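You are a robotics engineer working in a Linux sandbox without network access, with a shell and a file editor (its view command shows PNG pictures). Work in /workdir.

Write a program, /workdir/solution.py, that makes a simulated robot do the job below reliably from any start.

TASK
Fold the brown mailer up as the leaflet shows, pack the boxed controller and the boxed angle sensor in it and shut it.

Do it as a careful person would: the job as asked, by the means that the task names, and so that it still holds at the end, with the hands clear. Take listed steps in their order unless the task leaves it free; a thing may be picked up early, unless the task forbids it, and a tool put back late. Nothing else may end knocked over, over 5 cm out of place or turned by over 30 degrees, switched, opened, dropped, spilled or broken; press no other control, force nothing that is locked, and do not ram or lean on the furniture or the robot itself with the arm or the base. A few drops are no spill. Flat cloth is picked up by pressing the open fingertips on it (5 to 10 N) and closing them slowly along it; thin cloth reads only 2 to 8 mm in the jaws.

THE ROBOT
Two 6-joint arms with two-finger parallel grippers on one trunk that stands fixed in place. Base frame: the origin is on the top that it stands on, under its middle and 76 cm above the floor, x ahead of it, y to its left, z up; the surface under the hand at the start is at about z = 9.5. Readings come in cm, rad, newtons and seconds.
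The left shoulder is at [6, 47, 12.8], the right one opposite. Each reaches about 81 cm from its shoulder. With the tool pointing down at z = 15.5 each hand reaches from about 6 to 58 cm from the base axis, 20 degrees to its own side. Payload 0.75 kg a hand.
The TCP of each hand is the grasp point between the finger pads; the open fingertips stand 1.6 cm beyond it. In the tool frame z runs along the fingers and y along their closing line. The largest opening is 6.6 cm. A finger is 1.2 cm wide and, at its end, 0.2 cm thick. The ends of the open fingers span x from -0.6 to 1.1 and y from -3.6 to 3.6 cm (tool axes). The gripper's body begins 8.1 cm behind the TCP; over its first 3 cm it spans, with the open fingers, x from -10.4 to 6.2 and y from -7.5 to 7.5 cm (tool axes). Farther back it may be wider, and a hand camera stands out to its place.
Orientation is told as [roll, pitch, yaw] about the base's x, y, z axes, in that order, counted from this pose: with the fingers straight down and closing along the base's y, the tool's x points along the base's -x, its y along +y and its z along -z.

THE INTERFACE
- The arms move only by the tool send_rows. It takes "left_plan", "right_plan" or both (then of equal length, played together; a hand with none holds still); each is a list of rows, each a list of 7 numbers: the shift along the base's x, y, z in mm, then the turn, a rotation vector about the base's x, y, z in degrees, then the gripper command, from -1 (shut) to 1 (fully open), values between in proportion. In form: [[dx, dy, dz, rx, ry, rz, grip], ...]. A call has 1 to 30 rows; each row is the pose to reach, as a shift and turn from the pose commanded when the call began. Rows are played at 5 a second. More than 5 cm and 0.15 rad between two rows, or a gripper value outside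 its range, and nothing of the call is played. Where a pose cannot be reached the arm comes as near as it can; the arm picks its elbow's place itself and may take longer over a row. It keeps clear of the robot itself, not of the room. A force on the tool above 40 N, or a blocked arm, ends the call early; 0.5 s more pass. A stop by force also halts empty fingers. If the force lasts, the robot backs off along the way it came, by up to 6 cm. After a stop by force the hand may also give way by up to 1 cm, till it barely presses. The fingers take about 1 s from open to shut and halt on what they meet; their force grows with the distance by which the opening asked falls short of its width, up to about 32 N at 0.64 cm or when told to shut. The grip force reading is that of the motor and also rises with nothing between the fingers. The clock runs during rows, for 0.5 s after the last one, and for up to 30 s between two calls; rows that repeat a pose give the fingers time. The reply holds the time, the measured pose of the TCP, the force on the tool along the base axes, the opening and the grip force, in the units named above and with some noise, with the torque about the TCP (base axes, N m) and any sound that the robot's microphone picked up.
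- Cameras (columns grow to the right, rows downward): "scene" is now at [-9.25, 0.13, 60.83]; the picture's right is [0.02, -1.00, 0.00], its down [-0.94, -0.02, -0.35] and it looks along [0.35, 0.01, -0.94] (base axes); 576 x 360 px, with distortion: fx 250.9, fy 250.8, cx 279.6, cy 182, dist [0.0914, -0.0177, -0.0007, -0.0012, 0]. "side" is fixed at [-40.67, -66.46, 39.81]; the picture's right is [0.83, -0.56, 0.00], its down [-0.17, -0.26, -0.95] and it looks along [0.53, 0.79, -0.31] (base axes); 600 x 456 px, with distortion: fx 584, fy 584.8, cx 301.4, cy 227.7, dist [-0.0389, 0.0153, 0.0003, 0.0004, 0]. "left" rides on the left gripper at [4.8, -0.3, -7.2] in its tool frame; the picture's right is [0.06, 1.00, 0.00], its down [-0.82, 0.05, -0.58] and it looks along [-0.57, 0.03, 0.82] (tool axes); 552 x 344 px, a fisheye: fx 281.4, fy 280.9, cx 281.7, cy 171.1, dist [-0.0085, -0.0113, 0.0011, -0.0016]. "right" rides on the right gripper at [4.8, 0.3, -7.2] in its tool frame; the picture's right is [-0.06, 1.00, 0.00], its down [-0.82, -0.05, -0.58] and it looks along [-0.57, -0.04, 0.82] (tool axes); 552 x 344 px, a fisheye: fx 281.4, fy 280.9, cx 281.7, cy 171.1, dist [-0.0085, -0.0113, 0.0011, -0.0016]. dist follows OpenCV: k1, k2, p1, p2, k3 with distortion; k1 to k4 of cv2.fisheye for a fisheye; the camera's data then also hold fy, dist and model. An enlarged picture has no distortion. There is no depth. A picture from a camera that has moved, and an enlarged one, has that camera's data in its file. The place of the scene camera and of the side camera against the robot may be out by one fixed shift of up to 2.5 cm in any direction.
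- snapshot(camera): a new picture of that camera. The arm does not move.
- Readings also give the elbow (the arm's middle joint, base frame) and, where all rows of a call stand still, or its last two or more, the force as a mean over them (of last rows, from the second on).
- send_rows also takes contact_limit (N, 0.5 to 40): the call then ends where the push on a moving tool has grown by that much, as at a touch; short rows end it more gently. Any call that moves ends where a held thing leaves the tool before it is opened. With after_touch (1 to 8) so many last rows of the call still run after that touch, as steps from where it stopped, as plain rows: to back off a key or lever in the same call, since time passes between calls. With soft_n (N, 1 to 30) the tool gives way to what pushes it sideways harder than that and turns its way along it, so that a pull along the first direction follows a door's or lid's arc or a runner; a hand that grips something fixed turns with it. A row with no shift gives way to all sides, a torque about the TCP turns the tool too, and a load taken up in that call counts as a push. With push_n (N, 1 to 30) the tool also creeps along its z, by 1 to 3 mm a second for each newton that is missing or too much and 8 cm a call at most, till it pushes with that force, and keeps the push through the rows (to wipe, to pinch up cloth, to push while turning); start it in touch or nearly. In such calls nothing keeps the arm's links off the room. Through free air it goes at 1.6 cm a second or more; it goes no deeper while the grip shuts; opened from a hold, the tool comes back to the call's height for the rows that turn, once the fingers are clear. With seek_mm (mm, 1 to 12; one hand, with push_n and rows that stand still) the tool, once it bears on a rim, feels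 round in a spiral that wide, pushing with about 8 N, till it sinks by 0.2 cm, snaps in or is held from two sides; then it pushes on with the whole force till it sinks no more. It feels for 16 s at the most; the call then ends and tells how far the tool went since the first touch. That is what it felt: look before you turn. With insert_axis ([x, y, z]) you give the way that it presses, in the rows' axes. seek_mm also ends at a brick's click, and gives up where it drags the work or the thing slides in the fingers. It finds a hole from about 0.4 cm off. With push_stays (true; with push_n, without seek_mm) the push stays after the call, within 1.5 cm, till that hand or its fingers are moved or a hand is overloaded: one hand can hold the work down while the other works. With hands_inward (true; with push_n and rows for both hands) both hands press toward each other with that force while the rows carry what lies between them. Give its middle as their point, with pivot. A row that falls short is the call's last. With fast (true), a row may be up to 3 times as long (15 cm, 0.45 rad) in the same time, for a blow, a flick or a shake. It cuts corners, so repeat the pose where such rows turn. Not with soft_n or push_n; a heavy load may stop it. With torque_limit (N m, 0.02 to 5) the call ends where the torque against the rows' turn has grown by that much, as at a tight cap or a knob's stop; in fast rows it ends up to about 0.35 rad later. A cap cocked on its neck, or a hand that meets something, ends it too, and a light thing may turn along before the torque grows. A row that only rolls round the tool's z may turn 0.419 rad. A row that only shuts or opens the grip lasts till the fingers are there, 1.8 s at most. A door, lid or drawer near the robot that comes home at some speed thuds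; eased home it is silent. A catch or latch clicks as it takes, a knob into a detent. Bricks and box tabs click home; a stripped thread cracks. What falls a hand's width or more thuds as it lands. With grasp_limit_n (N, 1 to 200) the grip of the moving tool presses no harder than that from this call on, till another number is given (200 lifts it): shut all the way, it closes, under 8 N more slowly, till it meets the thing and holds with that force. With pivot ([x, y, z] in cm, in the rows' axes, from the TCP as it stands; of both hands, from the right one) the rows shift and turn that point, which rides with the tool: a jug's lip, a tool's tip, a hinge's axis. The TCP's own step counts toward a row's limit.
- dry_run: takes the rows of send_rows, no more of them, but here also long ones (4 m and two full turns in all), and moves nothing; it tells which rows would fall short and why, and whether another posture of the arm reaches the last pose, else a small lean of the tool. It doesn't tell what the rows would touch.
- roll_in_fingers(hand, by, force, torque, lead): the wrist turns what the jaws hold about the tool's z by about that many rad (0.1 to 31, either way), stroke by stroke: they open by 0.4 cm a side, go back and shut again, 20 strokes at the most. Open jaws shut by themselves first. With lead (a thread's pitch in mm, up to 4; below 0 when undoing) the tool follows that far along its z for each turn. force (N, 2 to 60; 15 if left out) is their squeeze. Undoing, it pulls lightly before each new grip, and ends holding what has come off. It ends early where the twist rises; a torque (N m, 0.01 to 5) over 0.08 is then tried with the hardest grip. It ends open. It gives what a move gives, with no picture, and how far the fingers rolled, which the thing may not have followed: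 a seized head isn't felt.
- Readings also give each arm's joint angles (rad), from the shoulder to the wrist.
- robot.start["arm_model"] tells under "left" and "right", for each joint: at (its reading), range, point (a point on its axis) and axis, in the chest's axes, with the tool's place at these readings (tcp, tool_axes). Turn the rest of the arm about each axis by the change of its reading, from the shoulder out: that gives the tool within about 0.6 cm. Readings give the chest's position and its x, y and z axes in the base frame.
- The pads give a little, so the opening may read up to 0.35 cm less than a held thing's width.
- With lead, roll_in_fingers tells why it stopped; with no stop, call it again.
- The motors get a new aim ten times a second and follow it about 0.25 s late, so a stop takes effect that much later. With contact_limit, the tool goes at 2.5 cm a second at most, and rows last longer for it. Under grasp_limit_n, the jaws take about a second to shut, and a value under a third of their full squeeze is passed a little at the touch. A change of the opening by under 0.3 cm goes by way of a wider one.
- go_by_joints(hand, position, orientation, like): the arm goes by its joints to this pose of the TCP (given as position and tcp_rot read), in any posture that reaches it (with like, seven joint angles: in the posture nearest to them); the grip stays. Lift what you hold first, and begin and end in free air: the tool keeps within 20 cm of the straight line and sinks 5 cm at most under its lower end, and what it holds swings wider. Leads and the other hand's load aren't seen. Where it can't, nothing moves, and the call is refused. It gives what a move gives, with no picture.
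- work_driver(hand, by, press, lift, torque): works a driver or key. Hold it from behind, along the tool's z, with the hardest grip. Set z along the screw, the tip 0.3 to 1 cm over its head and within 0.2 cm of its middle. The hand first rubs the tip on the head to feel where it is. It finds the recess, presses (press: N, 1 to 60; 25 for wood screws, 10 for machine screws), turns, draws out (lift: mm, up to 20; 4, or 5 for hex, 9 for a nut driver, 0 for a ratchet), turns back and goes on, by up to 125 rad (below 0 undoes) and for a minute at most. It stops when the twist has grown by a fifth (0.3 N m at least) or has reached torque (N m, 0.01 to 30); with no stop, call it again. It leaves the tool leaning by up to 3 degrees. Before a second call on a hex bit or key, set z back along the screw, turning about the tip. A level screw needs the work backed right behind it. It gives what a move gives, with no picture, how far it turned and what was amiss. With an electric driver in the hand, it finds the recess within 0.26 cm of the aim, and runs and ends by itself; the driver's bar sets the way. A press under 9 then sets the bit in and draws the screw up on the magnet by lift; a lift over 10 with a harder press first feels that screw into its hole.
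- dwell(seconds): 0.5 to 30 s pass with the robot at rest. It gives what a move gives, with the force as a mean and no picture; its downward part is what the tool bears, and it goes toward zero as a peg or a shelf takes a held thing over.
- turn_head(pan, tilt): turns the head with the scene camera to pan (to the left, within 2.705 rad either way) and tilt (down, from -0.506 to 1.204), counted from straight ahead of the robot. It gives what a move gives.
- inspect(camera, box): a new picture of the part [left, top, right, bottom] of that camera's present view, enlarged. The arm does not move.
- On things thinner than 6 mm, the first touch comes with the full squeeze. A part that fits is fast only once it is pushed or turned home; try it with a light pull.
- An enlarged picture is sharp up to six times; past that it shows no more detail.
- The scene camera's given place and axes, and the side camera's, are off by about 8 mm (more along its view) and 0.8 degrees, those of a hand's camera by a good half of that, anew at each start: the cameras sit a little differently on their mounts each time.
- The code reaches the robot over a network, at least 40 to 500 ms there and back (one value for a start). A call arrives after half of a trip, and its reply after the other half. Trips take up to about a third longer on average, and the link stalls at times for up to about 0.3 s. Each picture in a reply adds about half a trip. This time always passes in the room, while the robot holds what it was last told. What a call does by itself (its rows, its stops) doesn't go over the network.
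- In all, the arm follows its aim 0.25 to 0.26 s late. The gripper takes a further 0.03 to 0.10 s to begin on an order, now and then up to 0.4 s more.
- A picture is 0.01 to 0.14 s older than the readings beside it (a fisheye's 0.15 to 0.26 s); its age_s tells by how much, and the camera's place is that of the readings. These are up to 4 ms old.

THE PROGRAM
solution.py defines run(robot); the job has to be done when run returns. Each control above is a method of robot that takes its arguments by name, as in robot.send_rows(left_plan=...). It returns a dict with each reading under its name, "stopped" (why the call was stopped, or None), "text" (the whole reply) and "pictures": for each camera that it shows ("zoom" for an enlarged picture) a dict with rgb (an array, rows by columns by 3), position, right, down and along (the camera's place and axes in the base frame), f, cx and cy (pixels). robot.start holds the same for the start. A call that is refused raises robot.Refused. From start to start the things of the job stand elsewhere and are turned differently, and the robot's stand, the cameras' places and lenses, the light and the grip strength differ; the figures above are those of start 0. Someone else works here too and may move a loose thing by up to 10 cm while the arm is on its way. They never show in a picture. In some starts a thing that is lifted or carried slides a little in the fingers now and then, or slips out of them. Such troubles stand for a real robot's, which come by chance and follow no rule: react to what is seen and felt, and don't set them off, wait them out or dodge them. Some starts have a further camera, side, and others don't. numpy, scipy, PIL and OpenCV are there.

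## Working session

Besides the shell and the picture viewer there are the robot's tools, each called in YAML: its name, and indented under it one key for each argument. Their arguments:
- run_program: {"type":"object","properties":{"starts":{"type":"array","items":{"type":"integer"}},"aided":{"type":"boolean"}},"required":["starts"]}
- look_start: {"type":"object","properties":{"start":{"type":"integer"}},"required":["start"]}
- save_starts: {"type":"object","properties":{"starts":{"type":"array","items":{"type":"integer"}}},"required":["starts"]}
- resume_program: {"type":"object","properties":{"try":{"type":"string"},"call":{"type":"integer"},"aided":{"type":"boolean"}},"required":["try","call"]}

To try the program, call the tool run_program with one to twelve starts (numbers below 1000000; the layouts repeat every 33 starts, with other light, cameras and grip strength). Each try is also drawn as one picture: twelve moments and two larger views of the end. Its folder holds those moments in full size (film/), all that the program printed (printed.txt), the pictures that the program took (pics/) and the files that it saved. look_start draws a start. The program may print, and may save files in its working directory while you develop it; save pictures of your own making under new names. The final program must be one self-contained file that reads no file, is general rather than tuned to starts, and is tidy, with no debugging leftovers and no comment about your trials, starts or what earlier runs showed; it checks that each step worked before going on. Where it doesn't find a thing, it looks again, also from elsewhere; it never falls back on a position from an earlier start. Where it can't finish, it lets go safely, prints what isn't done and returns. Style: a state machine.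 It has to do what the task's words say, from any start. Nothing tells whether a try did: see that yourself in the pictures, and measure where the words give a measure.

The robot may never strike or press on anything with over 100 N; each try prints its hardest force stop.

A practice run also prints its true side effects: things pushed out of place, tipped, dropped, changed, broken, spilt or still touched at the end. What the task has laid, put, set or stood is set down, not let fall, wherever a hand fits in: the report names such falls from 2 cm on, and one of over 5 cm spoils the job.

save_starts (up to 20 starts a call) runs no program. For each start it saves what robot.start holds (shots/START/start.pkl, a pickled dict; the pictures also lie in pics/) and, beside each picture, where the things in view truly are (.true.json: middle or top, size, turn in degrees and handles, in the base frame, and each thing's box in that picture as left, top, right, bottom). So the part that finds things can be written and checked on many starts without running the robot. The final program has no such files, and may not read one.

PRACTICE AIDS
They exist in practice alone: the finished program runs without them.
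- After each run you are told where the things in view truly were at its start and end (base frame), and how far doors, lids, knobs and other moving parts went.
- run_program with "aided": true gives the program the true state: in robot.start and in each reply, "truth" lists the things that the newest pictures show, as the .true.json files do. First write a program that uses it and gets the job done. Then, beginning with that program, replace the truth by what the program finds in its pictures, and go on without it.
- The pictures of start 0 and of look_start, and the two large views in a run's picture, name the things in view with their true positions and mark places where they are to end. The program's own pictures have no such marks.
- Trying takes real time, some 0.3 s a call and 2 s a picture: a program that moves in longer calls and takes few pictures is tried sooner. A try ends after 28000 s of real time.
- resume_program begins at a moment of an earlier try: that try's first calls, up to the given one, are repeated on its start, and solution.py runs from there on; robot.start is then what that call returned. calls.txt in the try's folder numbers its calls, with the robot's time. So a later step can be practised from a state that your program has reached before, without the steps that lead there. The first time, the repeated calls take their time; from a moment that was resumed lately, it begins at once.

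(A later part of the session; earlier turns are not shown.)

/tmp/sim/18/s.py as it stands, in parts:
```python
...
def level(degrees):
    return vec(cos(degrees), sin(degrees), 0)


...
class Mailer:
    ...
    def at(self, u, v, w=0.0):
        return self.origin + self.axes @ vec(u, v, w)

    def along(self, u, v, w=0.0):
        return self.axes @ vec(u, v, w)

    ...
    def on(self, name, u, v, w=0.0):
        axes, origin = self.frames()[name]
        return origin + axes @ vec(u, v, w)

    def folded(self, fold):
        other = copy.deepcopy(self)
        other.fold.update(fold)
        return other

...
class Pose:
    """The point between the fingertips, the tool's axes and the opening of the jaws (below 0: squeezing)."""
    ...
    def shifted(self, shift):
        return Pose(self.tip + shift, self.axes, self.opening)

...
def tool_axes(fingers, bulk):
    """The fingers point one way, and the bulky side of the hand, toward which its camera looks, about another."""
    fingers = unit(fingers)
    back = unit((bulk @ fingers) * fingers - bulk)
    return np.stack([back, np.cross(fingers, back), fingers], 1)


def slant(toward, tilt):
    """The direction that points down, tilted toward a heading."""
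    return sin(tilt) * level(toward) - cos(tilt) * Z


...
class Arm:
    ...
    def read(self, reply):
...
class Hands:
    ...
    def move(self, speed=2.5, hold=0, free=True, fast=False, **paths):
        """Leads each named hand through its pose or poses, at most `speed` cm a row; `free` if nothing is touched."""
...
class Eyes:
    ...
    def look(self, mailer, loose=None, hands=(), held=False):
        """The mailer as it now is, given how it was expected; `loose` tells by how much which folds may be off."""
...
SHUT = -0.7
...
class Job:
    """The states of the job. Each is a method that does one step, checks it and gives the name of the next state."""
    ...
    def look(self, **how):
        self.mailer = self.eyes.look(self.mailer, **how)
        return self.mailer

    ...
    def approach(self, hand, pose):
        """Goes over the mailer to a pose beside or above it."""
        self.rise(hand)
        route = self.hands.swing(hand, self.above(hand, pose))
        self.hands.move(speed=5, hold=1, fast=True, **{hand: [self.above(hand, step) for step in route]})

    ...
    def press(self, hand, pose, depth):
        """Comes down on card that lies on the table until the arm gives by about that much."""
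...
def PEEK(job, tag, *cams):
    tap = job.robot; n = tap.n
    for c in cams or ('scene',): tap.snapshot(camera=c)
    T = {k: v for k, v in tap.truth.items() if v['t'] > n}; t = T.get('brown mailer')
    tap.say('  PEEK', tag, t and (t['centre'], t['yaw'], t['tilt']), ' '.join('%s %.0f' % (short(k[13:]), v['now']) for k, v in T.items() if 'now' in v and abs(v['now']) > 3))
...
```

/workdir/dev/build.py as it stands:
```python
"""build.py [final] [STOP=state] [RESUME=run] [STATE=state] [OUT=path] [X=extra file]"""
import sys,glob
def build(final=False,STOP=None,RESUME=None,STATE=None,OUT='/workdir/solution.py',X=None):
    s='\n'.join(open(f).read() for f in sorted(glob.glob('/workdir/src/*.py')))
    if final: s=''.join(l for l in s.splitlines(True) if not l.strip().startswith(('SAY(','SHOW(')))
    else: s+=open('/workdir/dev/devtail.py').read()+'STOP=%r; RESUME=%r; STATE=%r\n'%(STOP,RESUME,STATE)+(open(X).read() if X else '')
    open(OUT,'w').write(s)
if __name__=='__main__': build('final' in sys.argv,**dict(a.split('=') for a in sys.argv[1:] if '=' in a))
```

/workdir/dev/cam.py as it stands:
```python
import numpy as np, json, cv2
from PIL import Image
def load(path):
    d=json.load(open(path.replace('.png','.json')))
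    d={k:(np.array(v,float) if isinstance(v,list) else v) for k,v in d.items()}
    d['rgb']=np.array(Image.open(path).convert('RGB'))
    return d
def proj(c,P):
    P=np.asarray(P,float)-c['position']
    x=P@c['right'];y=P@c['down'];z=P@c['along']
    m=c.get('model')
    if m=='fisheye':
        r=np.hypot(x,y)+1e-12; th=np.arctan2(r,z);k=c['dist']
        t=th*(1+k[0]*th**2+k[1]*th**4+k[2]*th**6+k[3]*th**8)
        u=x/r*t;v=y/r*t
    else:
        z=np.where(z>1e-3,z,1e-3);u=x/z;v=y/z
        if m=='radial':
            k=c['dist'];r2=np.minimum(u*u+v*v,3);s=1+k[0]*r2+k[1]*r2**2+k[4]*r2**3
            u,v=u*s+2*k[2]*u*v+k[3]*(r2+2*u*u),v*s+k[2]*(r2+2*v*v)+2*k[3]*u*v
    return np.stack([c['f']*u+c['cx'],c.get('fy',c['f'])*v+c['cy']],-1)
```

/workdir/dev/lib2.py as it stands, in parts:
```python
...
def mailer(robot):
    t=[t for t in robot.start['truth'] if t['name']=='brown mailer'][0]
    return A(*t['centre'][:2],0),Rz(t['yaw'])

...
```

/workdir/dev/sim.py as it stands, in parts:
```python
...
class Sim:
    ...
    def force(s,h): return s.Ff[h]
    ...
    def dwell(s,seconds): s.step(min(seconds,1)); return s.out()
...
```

View /tmp/m.png

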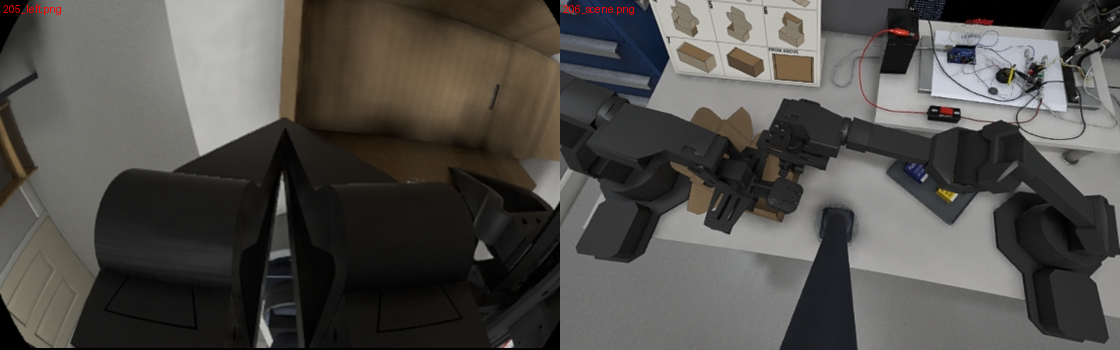

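```bash
cd /workdir; cat > /tmp/x1.py <<'EOF'
def fold_back(self):
    def pin():
        return Pose(self.mailer.at(-16.5, 1.5, 0.2), tool_axes(slant(145, 38), level(55)), SHUT)
    def under(angle, v=24):
        ahead = self.mailer.yaw - 90
        tip = self.mailer.folded({'back wall': angle}).on('back wall', -3, v, -0.5)
        return Pose(tip, tool_axes(slant(ahead, np.interp(angle, (70, 140), (45, 10))), level(ahead)), SHUT)
    self.approach('left', under(0).shifted(self.mailer.along(0, 4.5)))
    self.approach('right', pin())
    self.look()
    self.press('right', pin(), 0.8)
    outside = under(0).shifted(self.mailer.along(0, 4.5))
    self.hands.move(speed=3.5, left=[outside.shifted(4 * Z), outside.shifted(-3.7 * Z)])
    self.hands.move(speed=1.8, free=False, hold=1, left=[under(a) for a in np.r_[-11:146:5]])
    PEEK(self, 144)
    down = [under(144, 24), under(140, 19), under(137, 14), under(136, 10.2)]
    self.hands.move(speed=1.2, free=False, hold=1, left=down); SHOW(136); PEEK(self, 136, 'scene', 'left')
    for a in (145, 153, 161, 169, 177, 185, 193):
        self.hands.move(speed=0.5, free=False, hold=1, left=under(a, 10.2)); SHOW(a, 'left'); PEEK(self, a, 'scene', 'left')
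        if self.hands['left'].force[2] > 24: break
    back = [under(b, 10.2) for b in np.r_[a:140:-8]] + [under(140, 10.2), under(130, 13), under(120, 17), under(110, 20), under(95, 22), under(80, 23), under(65, 24), under(65).back(3)]
    self.hands.move(speed=1.5, free=False, left=back); PEEK(self, 'released', 'scene', 'left')
    self.robot.dwell(seconds=10); PEEK(self, '10 s')
    self.hands.move(speed=1.5, free=False, left=[under(b) for b in np.r_[65:146:5]] + down + [under(b, 10.2) for b in np.r_[145:a + 1:8]]); SHOW(a, 'left'); PEEK(self, 'again')
    self.robot.dwell(seconds=25); PEEK(self, 'held')
    self.hands.move(speed=1.5, free=False, left=back); PEEK(self, 'released', 'scene', 'left')
    return 'done'
Job.fold_back = fold_back
EOF
time python3 dev/sim.py 6 resume=fold_back X=/tmp/x1.py 2>&1 | cut -c1-190
```

```text
Traceback (most recent call last):
  File "/workdir/dev/sim.py", line 256, in <module>
    t=time.time(); s=play(int(n),**kw); print(''.join(l[:190]+'\n' for l in open('log.txt').read().splitlines() if l.strip(' ~^') and not l.startswith(('    ','  File')) and 'Traceback' not 
                     ~~~~^^^^^^^^^^^^^
  File "/workdir/dev/sim.py", line 243, in play
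    K=pickle.load(open('kept.pkl','rb')); nm,_,j=resume.partition(':'); i=[i for i,x in enumerate(K) if x[1]==nm][int(j or -1)]; s.kept=K[:i]; s.restore(K[i][2]); G['RESUME']=lambda r:D+'/st
                  ~~~~^^^^^^^^^^^^^^^^^
FileNotFoundError: [Errno 2] No such file or directory: 'kept.pkl'
real	0m2.808s
user	0m1.710s
sys	0m0.458s
```

```bash
cd /workdir; ls /tmp/sim/*/kept.pkl; time python3 dev/sim.py 18 resume=fold_back X=/tmp/x1.py 2>&1 | cut -c1-190
```

```text
/tmp/sim/11/kept.pkl
/tmp/sim/15/kept.pkl
/tmp/sim/18/kept.pkl
start 18 t 134 peak 25 {'name': 'brown mailer', 'centre': [13.2, 21.4, 0.1], 'yaw': 82.5, 'tilt': 0} FW 69 BW 85 RBE -3 LBE -3 set()
  near tuck flap/left d405 -0.0 @110-110; -0.0 @125-126; -0.0 @129-130
  near left lid wing/right d405 0.3 @128-128
78 #49 STATE fold_back
86 #54   look 381 0.99 at [ 9.31 22.39  0.1 ] yaw 89.8 err [ 0.11 -0.01 -0.  ] -0.0 tilt 0 FW 69/69
89 #56   press r tip [7.71 6.2  0.2 ] err [-0.03  0.3   0.7 ] rot [ 0.61  1.12 -0.79] F [ 1.  -2.9  9.8] w 0.02
99 #60   PEEK 144 ([10.2, 22.4, 0.1], 87.5, 0) FW 69 BW 138 L 6
103 #61   136 l tip [ 7.85 19.34  4.24] err [-0.09 -0.06  0.06] rot [-0.14  0.1  -0.05] F [-1.3  0.1  2.8] w 0.0
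103 #61   136 r tip [7.59 6.32 0.21] err [-0.15  0.42  0.72] rot [ 0.75  1.21 -0.92] F [ 0.5 -0.5  7.7] w 0.03
103 #63   PEEK 136 ([10.4, 22.4, 0.1], 87.0, 0) FW 69 BW 125
104 #64   145 l tip [ 8.46 19.31  3.65] err [-0.08 -0.08  0.08] rot [-0.19  0.08 -0.06] F [-0.8 -0.1  3.8] w 0.2
104 #66   PEEK 145 ([10.5, 22.4, 0.1], 86.7, 0) FW 69 BW 134
105 #67   153 l tip [ 8.97 19.3   3.06] err [-0.01 -0.1   0.09] rot [-0.21 -0.05 -0.11] F [-0.6 -0.1  4.2] w 0.2
105 #69   PEEK 153 ([10.7, 22.4, 0.1], 86.4, 0) FW 69 BW 142
106 #70   161 l tip [ 9.37 19.27  2.45] err [ 0.02 -0.13  0.14] rot [-0.24 -0.15 -0.18] F [-0.6  0.3  6.7] w 0.2
106 #72   PEEK 161 ([10.7, 22.4, 0.1], 86.3, 0) FW 69 BW 151
107 #73   169 l tip [ 9.63 19.22  1.89] err [ 0.03 -0.18  0.28] rot [-0.34 -0.28 -0.31] F [-1.6  2.2 16. ] w 0.21
107 #75   PEEK 169 ([10.8, 22.4, 0.1], 86.1, 0) FW 60 BW 158 RBE -6 LBE -6
108 #76   177 l tip [ 9.89 19.12  1.32] err [ 0.13 -0.27  0.44] rot [-0.48 -0.56 -0.6 ] F [-2.1  3.4 24.7] w 0.22
108 #78   PEEK 177 ([10.9, 22.3, 0.1], 85.6, 0) FW 46 BW 165 L -6 RBE -14 LBE -14
115 #81   PEEK released ([11.9, 22.0, 0.1], 83.0, 0) FW 69 BW 87 RBE -3 LBE -3
116 #83   PEEK 10 s ([11.9, 22.0, 0.1], 83.0, 0) FW 69 BW 87 RBE -3 LBE -3
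127 #85   177 l tip [10.05 19.17  1.32] err [ 0.29 -0.22  0.44] rot [-0.36 -0.81 -0.65] F [-1.1  4.  24.4] w 0.22
127 #86   PEEK again ([12.3, 21.6, 0.1], 83.7, 0) FW 56 BW 160 L -3 RBE -10 LBE -10
128 #88   PEEK held ([12.6, 21.6, 0.1], 83.5, 0) FW 58 BW 158 RBE -9 LBE -9
134 #91   PEEK released ([13.2, 21.4, 0.1], 82.5, 0) FW 69 BW 85 RBE -3 LBE -3
134 #91 END done cpu 30
32 s
real	0m33.222s
user	0m32.836s
sys	0m0.286s
```

```bash
cd /workdir; python3 - <<'EOF'
s=open('/tmp/x1.py').read()
s=s.replace("    PEEK(self, 144)\n","    PEEK(self, 144)\n    self.mailer = self.mailer.folded({'back wall': 135, 'lid': 12}); self.look(loose={'back wall': 8, 'lid': 10, 'tuck flap': 8})\n")
s=s.replace("[under(140, 10.2), under(130, 13), under(120, 17), under(110, 20), under(95, 22), under(80, 23), under(65, 24), under(65).back(3)]","[under(140, 10.2), under(138, 17)] + [under(b) for b in np.r_[135:64:-10]] + [under(65).back(3)]")
open('/tmp/x1.py','w').write(s)
EOF
python3 dev/sim.py 18 resume=fold_back X=/tmp/x1.py 2>&1 | cut -c1-190 | grep -v " l tip"; python3 dev/build.py RESUME=033_start6 X=/tmp/x1.py
```

```text
start 18 t 139 peak 26 {'name': 'brown mailer', 'centre': [17.0, 19.5, 0.1], 'yaw': 68.2, 'tilt': 0} FW 69 BW 83 L -13 TF -65 RBE -2 LBE -2 LLWi -4 set()
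  near tuck flap/left d405 -0.0 @110-110; -0.0 @127-132
  near left lid wing/right d405 -0.0 @125-126; -0.1 @128-131; 0.4 @134-134
  near lid/right d405 0.1 @129-131
  near tuck flap/left rail -0.0 @132-133
  near tuck flap/left motor -0.1 @132-133
78 #49 STATE fold_back
86 #54   look 381 0.99 at [ 9.31 22.39  0.1 ] yaw 89.8 err [ 0.11 -0.01 -0.  ] -0.0 tilt 0 FW 69/69
89 #56   press r tip [7.71 6.2  0.2 ] err [-0.03  0.3   0.7 ] rot [ 0.61  1.12 -0.79] F [ 1.  -2.9  9.8] w 0.02
99 #60   PEEK 144 ([10.2, 22.4, 0.1], 87.5, 0) FW 69 BW 138 L 6
99 #61   look 219 1.00 at [10.21 22.44  0.1 ] yaw 87.4 err [0.01 0.04 0.  ] -0.1 tilt 0 FW 69/69 BW 138/138 L 7/6
103 #62   136 r tip [7.59 6.3  0.21] err [-0.15  0.4   0.72] rot [ 0.73  1.21 -0.88] F [ 0.2 -0.8  8.3] w 0.03
103 #64   PEEK 136 ([10.5, 22.4, 0.1], 86.7, 0) FW 69 BW 131
104 #67   PEEK 145 ([11.2, 22.3, 0.1], 85.5, 0) FW 69 BW 136
105 #70   PEEK 153 ([11.5, 22.3, 0.1], 84.9, 0) FW 69 BW 142
106 #73   PEEK 161 ([11.7, 22.3, 0.1], 84.8, 0) FW 69 BW 150
107 #76   PEEK 169 ([11.9, 22.2, 0.1], 84.9, 0) FW 61 BW 157 RBE -5 LBE -5
108 #79   PEEK 177 ([12.2, 22.2, 0.1], 84.1, 0) FW 49 BW 164 L -5 RBE -12 LBE -12
117 #83   PEEK released ([15.5, 21.0, 0.1], 74.3, 0) FW 69 BW 84
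118 #85   PEEK 10 s ([15.5, 21.0, 0.1], 74.3, 0) FW 69 BW 84
129 #88   PEEK again ([15.9, 20.1, 0.1], 72.0, 0) FW 69 BW 151 L -27 TF -95 RBE -4 LBE -4 LLWi -14
130 #90   PEEK held ([16.0, 20.1, 0.1], 72.0, 0) FW 68 BW 152 L -30 TF -95 RBE -4 LBE -4 LLWi -14
139 #94   PEEK released ([17.0, 19.5, 0.1], 68.2, 0) FW 69 BW 83 L -13 TF -65 LLWi -4
139 #94 END done cpu 32
34 s
```

```bash
cd /workdir; cat > /tmp/x1.py <<'EOF'
def fold_back(self):
    def pin():
        return Pose(self.mailer.at(-16.5, 1.5, 0.2), tool_axes(slant(145, 38), level(55)), SHUT)
    def under(angle, v=24):
        ahead = self.mailer.yaw - 90
        tip = self.mailer.folded({'back wall': angle}).on('back wall', -3, v, -0.5)
        return Pose(tip, tool_axes(slant(ahead, np.interp(angle, (70, 140), (45, 10)) if v > 12 else np.interp(angle, (85, 140), (62, 10))), level(ahead)), SHUT)
    self.approach('left', under(0).shifted(self.mailer.along(0, 4.5)))
    self.approach('right', pin())
    self.look()
    self.press('right', pin(), 0.9)
    outside = under(0).shifted(self.mailer.along(0, 4.5))
    self.hands.move(speed=3.5, left=[outside.shifted(4 * Z), outside.shifted(-3.7 * Z)])
    self.hands.move(speed=1.8, free=False, hold=1, left=[under(a) for a in np.r_[-11:146:5]])
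    PEEK(self, 144)
    self.mailer = self.mailer.folded({'back wall': 135, 'lid': 12}); self.look(loose={'back wall': 8, 'lid': 10, 'tuck flap': 8})
    down = [under(144, 24), under(141, 19), under(140, 14), under(140, 10.2)]
    self.hands.move(speed=1.2, free=False, hold=1, left=down); SHOW(136); PEEK(self, 136, 'scene', 'left')
    for a in (148, 156, 164, 172, 180, 188, 196):
        self.hands.move(speed=0.5, free=False, hold=1, left=under(a, 10.2)); SHOW(a, 'left'); PEEK(self, a, 'scene', 'left')
        if self.hands['left'].force[2] > 24: break
    back = [under(b, 10.2) for b in np.r_[a:79:-8]]; back += [back[-1].back(3)]
    self.hands.move(speed=1.5, free=False, left=back); PEEK(self, 'released', 'scene', 'left')
    self.robot.dwell(seconds=10); PEEK(self, '10 s')
    self.mailer = self.mailer.folded({'back wall': 80, 'lid': 3}); self.look(loose={'back wall': 10, 'lid': 10, 'tuck flap': 8})
    self.hands.move(speed=1.5, free=False, left=[under(70, 10.2).back(5), under(60).back(3)] + [under(b) for b in np.r_[65:146:5]])
    self.mailer = self.mailer.folded({'back wall': 138, 'lid': 8}); self.look(loose={'back wall': 8, 'lid': 10, 'tuck flap': 8})
    self.hands.move(speed=1.2, free=False, hold=1, left=[under(144, 24), under(141, 19), under(140, 14)] + [under(b, 10.2) for b in np.r_[140:a + 1:8]]); SHOW(a, 'left'); PEEK(self, 'again')
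    self.robot.dwell(seconds=25); PEEK(self, 'held')
    back = [under(b, 10.2) for b in np.r_[a:79:-8]]; back += [back[-1].back(3)]
    self.hands.move(speed=1.5, free=False, left=back); PEEK(self, 'released', 'scene', 'left')
    self.robot.dwell(seconds=10); PEEK(self, '10 s')
    return 'done'
Job.fold_back = fold_back
EOF
python3 dev/sim.py 18 resume=fold_back X=/tmp/x1.py 2>&1 | cut -c1-190 | grep -v " l tip"; python3 dev/build.py RESUME=033_start6 X=/tmp/x1.py
```

```text
start 18 t 136 peak 27 {'name': 'brown mailer', 'centre': [13.3, 21.5, 0.1], 'yaw': 85.9, 'tilt': 0} FW 69 BW 137 RBE -8 LBE -8 set()
  near tuck flap/left d405 -0.0 @110-112
  near left lid wing/right d405 0.1 @123-128; -0.0 @131-136
78 #49 STATE fold_back
86 #54   look 381 0.99 at [ 9.31 22.39  0.1 ] yaw 89.8 err [ 0.11 -0.01 -0.  ] -0.0 tilt 0 FW 69/69
89 #56   press r tip [7.71 6.26 0.19] err [-0.03  0.36  0.8 ] rot [ 0.7   1.27 -0.91] F [ 1.3 -3.8 12. ] w 0.03
99 #60   PEEK 144 ([10.2, 22.4, 0.1], 87.7, 0) FW 69 BW 138 L 6
99 #61   look 218 1.00 at [10.23 22.39  0.1 ] yaw 87.6 err [ 0.03 -0.01  0.  ] -0.1 tilt 0 FW 69/69 BW 137/138 L 7/6
103 #62   136 r tip [7.61 6.33 0.19] err [-0.13  0.43  0.8 ] rot [ 0.79  1.32 -0.97] F [-0.2 -0.9 10.3] w 0.03
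103 #64   PEEK 136 ([10.5, 22.3, 0.1], 87.3, 0) FW 69 BW 136
104 #67   PEEK 148 ([11.2, 22.3, 0.1], 86.3, 0) FW 69 BW 139
105 #70   PEEK 156 ([11.4, 22.2, 0.1], 86.1, 0) FW 69 BW 147
106 #73   PEEK 164 ([11.4, 22.2, 0.1], 86.0, 0) FW 66 BW 155 RBE -4 LBE -4
108 #76   PEEK 172 ([11.5, 22.2, 0.1], 85.7, 0) FW 53 BW 161 L -4 RBE -8 LBE -8
109 #79   PEEK 180 ([11.9, 22.2, 0.1], 84.5, 0) FW 42 BW 168 L -8 RBE -19 LBE -19
114 #82   PEEK released ([12.4, 22.0, 0.1], 83.7, 0) FW 69 BW 89 RBE -6 LBE -6
115 #84   PEEK 10 s ([12.5, 21.9, 0.1], 83.7, 0) FW 69 BW 89 RBE -6 LBE -6
115 #85   look 251 0.94 at [12.48 21.93  0.1 ] yaw 83.6 err [-0.02  0.03 -0.  ] -0.1 tilt 0 FW 69/69 BW 86/89 L 5/-1 LBE -0/-6 RBE -0/-6
125 #88   look 232 1.00 at [13.16 21.43  0.1 ] yaw 83.2 err [0.06 0.03 0.  ] -0.1 tilt 0 FW 69/69 BW 140/141 L 4/3 LBE -0/-6 RBE -0/-6
129 #90   PEEK again ([13.6, 21.3, 0.1], 83.8, 0) FW 40 BW 170 L -11 RBE -23 LBE -23
130 #92   PEEK held ([13.9, 21.2, 0.1], 82.7, 0) FW 41 BW 169 L -10 RBE -23 LBE -22
135 #95   PEEK released ([13.4, 21.5, 0.1], 85.3, 0) FW 69 BW 138 RBE -8 LBE -8
136 #97   PEEK 10 s ([13.3, 21.5, 0.1], 85.9, 0) FW 69 BW 137 RBE -8 LBE -8
136 #97 END done cpu 34
36 s
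```

resume_program:
  try: "033_start6"
  call: 58
  aided: true

```text
start 6: the program ran to its end; ended at 175 s after 39 calls; force stops 0; side effects: mailer left inner is still touched; picture: runs/041_start6/film.png
truly, at the start (base frame, cm): brown mailer middle [10.2, 20.3, 0.1], turned -81.0 degrees; boxed controller middle [19.2, -19.4, 1.4], turned -35.0 degrees; brown mailer inside top [10.6, 20.3, 0.3], turned -81.0 degrees; boxed angle sensor middle [14.2, -26.6, 1.4], turned -35.0 degrees; red crocodile clip middle [40.9, -7.8, 20.3], turned -85.0 degrees; red battery lead middle [34.3, -5.0, 12.0]; lead battery middle [44.3, -8.1, 14.9], turned -85.0 degrees; mailer leaflet middle [48.7, 32.6, 13.3], turned -86.0 degrees; red motor switch middle [28.8, -21.0, 11.8], turned to 12.0 degrees (shut -12.0, open 12.0); black battery lead middle [40.1, -22.7, 13.5]; black switch box middle [28.8, -21.0, 10.5], turned -90.0 degrees; grey usb plug middle [47.6, -19.5, 11.7], turned 75.0 degrees; grey usb cable middle [49.0, -1.1, 4.1]; loose-ended white wire middle [40.4, -27.4, 12.0]; blue controller board middle [46.9, -24.5, 14.4], turned 57.0 degrees; thin red wire middle [42.2, -27.9, 11.8]
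truly, at the end (base frame, cm): brown mailer middle [10.3, 22.1, 0.1], turned 89.0 degrees; boxed controller middle [19.2, -19.4, 1.4], turned -35.0 degrees; brown mailer inside top [9.9, 22.1, 0.3], turned 89.0 degrees; boxed angle sensor middle [14.2, -26.6, 1.4], turned -35.0 degrees; brown mailer left inner wall middle [9.9, 4.0, 0.1], turned to 0.5 degrees (shut 90.0, open 0.0); brown mailer left wall top middle [10.0, 7.3, 0.1], turned to -0.5 degrees (shut 90.0, open 0.0); brown mailer left outer wall middle [10.0, 10.7, 0.1], turned to -0.0 degrees (shut 90.0, open 0.0); brown mailer back wall middle [5.9, 22.2, 3.2], turned to 98.4 degrees (shut 90.0, open 0.0); brown mailer lid middle [7.1, 22.1, 11.0], turned to 0.1 degrees (shut 90.0, open 0.0); brown mailer left back ear middle [4.3, 12.7, 3.3], turned to -40.6 degrees (shut 90.0, open 0.0); brown mailer left front ear middle [16.8, 11.9, 2.4], turned to -0.3 degrees (shut 90.0, open 0.0); brown mailer left lid wing middle [6.8, 12.6, 11.0], turned to 0.3 degrees (shut 90.0, open 0.0); brown mailer tuck flap middle [8.2, 22.1, 18.4], turned to 0.7 degrees (shut 90.0, open 0.0); brown mailer right back ear middle [4.8, 31.7, 3.3], turned to -40.6 degrees (shut 90.0, open 0.0); brown mailer right lid wing middle [7.3, 31.7, 11.0], turned to 0.1 degrees (shut 90.0, open 0.0); brown mailer front wall middle [17.1, 21.9, 2.5], turned to 50.9 degrees (shut 90.0, open 0.0)
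truly, parts that move: red motor switch turns from -12 (shut) to 12 (open) degrees: 12 at the start, 12 to 12 on the way, 12 at the end; brown mailer left lid wing turns from 90 (shut) to 0 (open) degrees: 0 at the start, 0 to 0.4 on the way, 0.3 at the end; brown mailer tuck flap turns from 90 (shut) to 0 (open) degrees: -0 at the start, -0 to 3.9 on the way, 0.7 at the end; brown mailer right inner wall turns from 90 (shut) to 0 (open) degrees: -0 at the start, -0 to -0 on the way, 0 at the end; brown mailer left back ear turns from 90 (shut) to 0 (open) degrees: 0 at the start, -80.3 to 0.6 on the way, -40.6 at the end; brown mailer back wall turns from 90 (shut) to 0 (open) degrees: -0 at the start, -0 to 166 on the way, 98.4 at the end; brown mailer lid turns from 90 (shut) to 0 (open) degrees: -0 at the start, -4.6 to 9.5 on the way, 0.1 at the end; brown mailer left outer wall turns from 90 (shut) to 0 (open) degrees: -0 at the start, -0.2 to 0.3 on the way, -0 at the end
EXC <run_path>.Failed: the mailer is not to be made out in the pictures | 1203:run > 1240:fold_back > 779:look > 755:look
```

```bash
cd /workdir; cat runs/041_start6/log.txt | cut -c1-200; ls runs/041_start6/pics
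```

```text
118 #0 TEXT ['1.94 times; it has an f, cx and cy of its own']
118 #58 resumed 119.4 fold_back
118 #58 STATE fold_back
127 #63   look 357 0.91 at [10.01 22.24  0.1 ] yaw 89.6 err [ 0.01  0.34 -0.  ] -0.4 tilt 0 FW 66/67
131 #65   press r tip [8.51 5.79 0.13] err [0.11 0.05 0.73] rot [ 0.57  0.14 -0.46] F [ 0.9 -2.4  6.6] w 0.05
142 #69   PEEK 144 ([10.3, 22.0, 0.1], 89.0, 0) FW 67 BW 136 TF 4 L 9
142 #70   look 223 0.93 at [10.35 22.36  0.1 ] yaw 88.5 err [0.05 0.36 0.  ] -0.5 tilt 0 FW 66/67 BW 137/136 L 8/9
147 #71   136 l tip [ 9.3 19.2  4.2] err [ 0.1  -0.19  0.27] rot [-0.15 -0.39  0.03] F [1.2 0.2 5.1] w 0.0
147 #71   136 r tip [8.55 5.85 0.11] err [0.15 0.1  0.72] rot [ 0.53  0.3  -0.74] F [ 1.8 -4.3 10.6] w 0.05
147 #73   PEEK 136 ([10.3, 22.0, 0.1], 89.0, 0) FW 67 LBE -4 BW 138 RBE -4
149 #74   148 l tip [ 9.64 19.2   3.75] err [-0.05 -0.18  0.39] rot [-0.39 -0.23 -0.05] F [-0.4 -0.8  9.6] w 0.0
149 #76   PEEK 148 ([10.3, 22.0, 0.1], 89.0, 0) FW 67 LBE -10 BW 144 RBE -10
150 #77   156 l tip [ 9.95 19.19  3.33] err [-0.15 -0.18  0.6 ] rot [-0.77 -0.23 -0.05] F [-2.3  4.1 16.6] w 0.0
150 #79   PEEK 156 ([10.3, 22.0, 0.1], 89.0, 0) FW 67 LBE -21 BW 149 RBE -21
152 #80   164 l tip [10.22 19.2   2.85] err [-0.2  -0.16  0.79] rot [-0.63 -0.21 -0.07] F [-4.7  7.3 21.3] w 0.0
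152 #82   PEEK 164 ([10.3, 22.0, 0.1], 89.0, 0) FW 66 LBE -35 BW 154 RBE -35
154 #83   172 l tip [10.56 19.17  2.16] err [-0.08 -0.17  0.82] rot [-0.83 -0.09 -0.05] F [-4.8  6.  22.6] w 0.0
154 #85   PEEK 172 ([10.3, 22.0, 0.1], 89.0, 0) FW 48 LBE -66 BW 162 L -3 RBE -66
155 #86   180 l tip [10.73 19.17  1.63] err [-0.04 -0.17  1.03] rot [-0.87 -0.04 -0.21] F [-4.9  9.2 27. ] w 0.0
155 #88   PEEK 180 ([10.3, 22.0, 0.1], 89.0, 0) FW 41 LBE -80 BW 166 L -5 RBE -80
161 #91   PEEK released ([10.3, 22.1, 0.1], 89.0, 0) FW 51 LBE -41 BW 98 RBE -41
172 #93   PEEK 10 s ([10.3, 22.1, 0.1], 89.0, 0) FW 51 LBE -41 BW 98 RBE -41
172 #94   look 114 0.50 at [10.97 22.34  0.1 ] yaw 87.1 err [0.67 0.24 0.  ] -1.9 tilt 0 FW 63/51 BW 73/98 LBE -1/-41 RBE 0/-41
172 #96   look 113 0.48 at [10.95 22.35  0.1 ] yaw 86.9 err [0.65 0.25 0.  ] -2.1 tilt 0 FW 64/51 BW 79/98 L -6/0 TF 4/1 LBE -0/-41 RBE 0/-41
172 #97 EXC <run_path>.Failed: the mailer is not to be made out in the pictures | 1203:run > 1240:fold_back > 779:look > 755:look
076_zoom.json
076_zoom.png
082_zoom.json
082_zoom.png
090_scene.json
090_scene.png
091_zoom.json
091_zoom.png
093_scene.json
093_scene.png
094_left.json
094_left.png
096_scene.json
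096_scene.png
097_left.json
097_left.png
099_scene.json
099_scene.png
100_left.json
100_left.png
102_scene.json
102_scene.png
103_left.json
103_left.png
105_scene.json
105_scene.png
106_left.json
106_left.png
108_scene.json
108_scene.png
109_left.json
109_left.png
111_scene.json
111_scene.png
112_left.json
112_left.png
115_scene.json
115_scene.png
116_zoom.json
116_zoom.png
117_scene.json
117_scene.png
118_zoom.json
118_zoom.png
119_scene.json
119_scene.png
```

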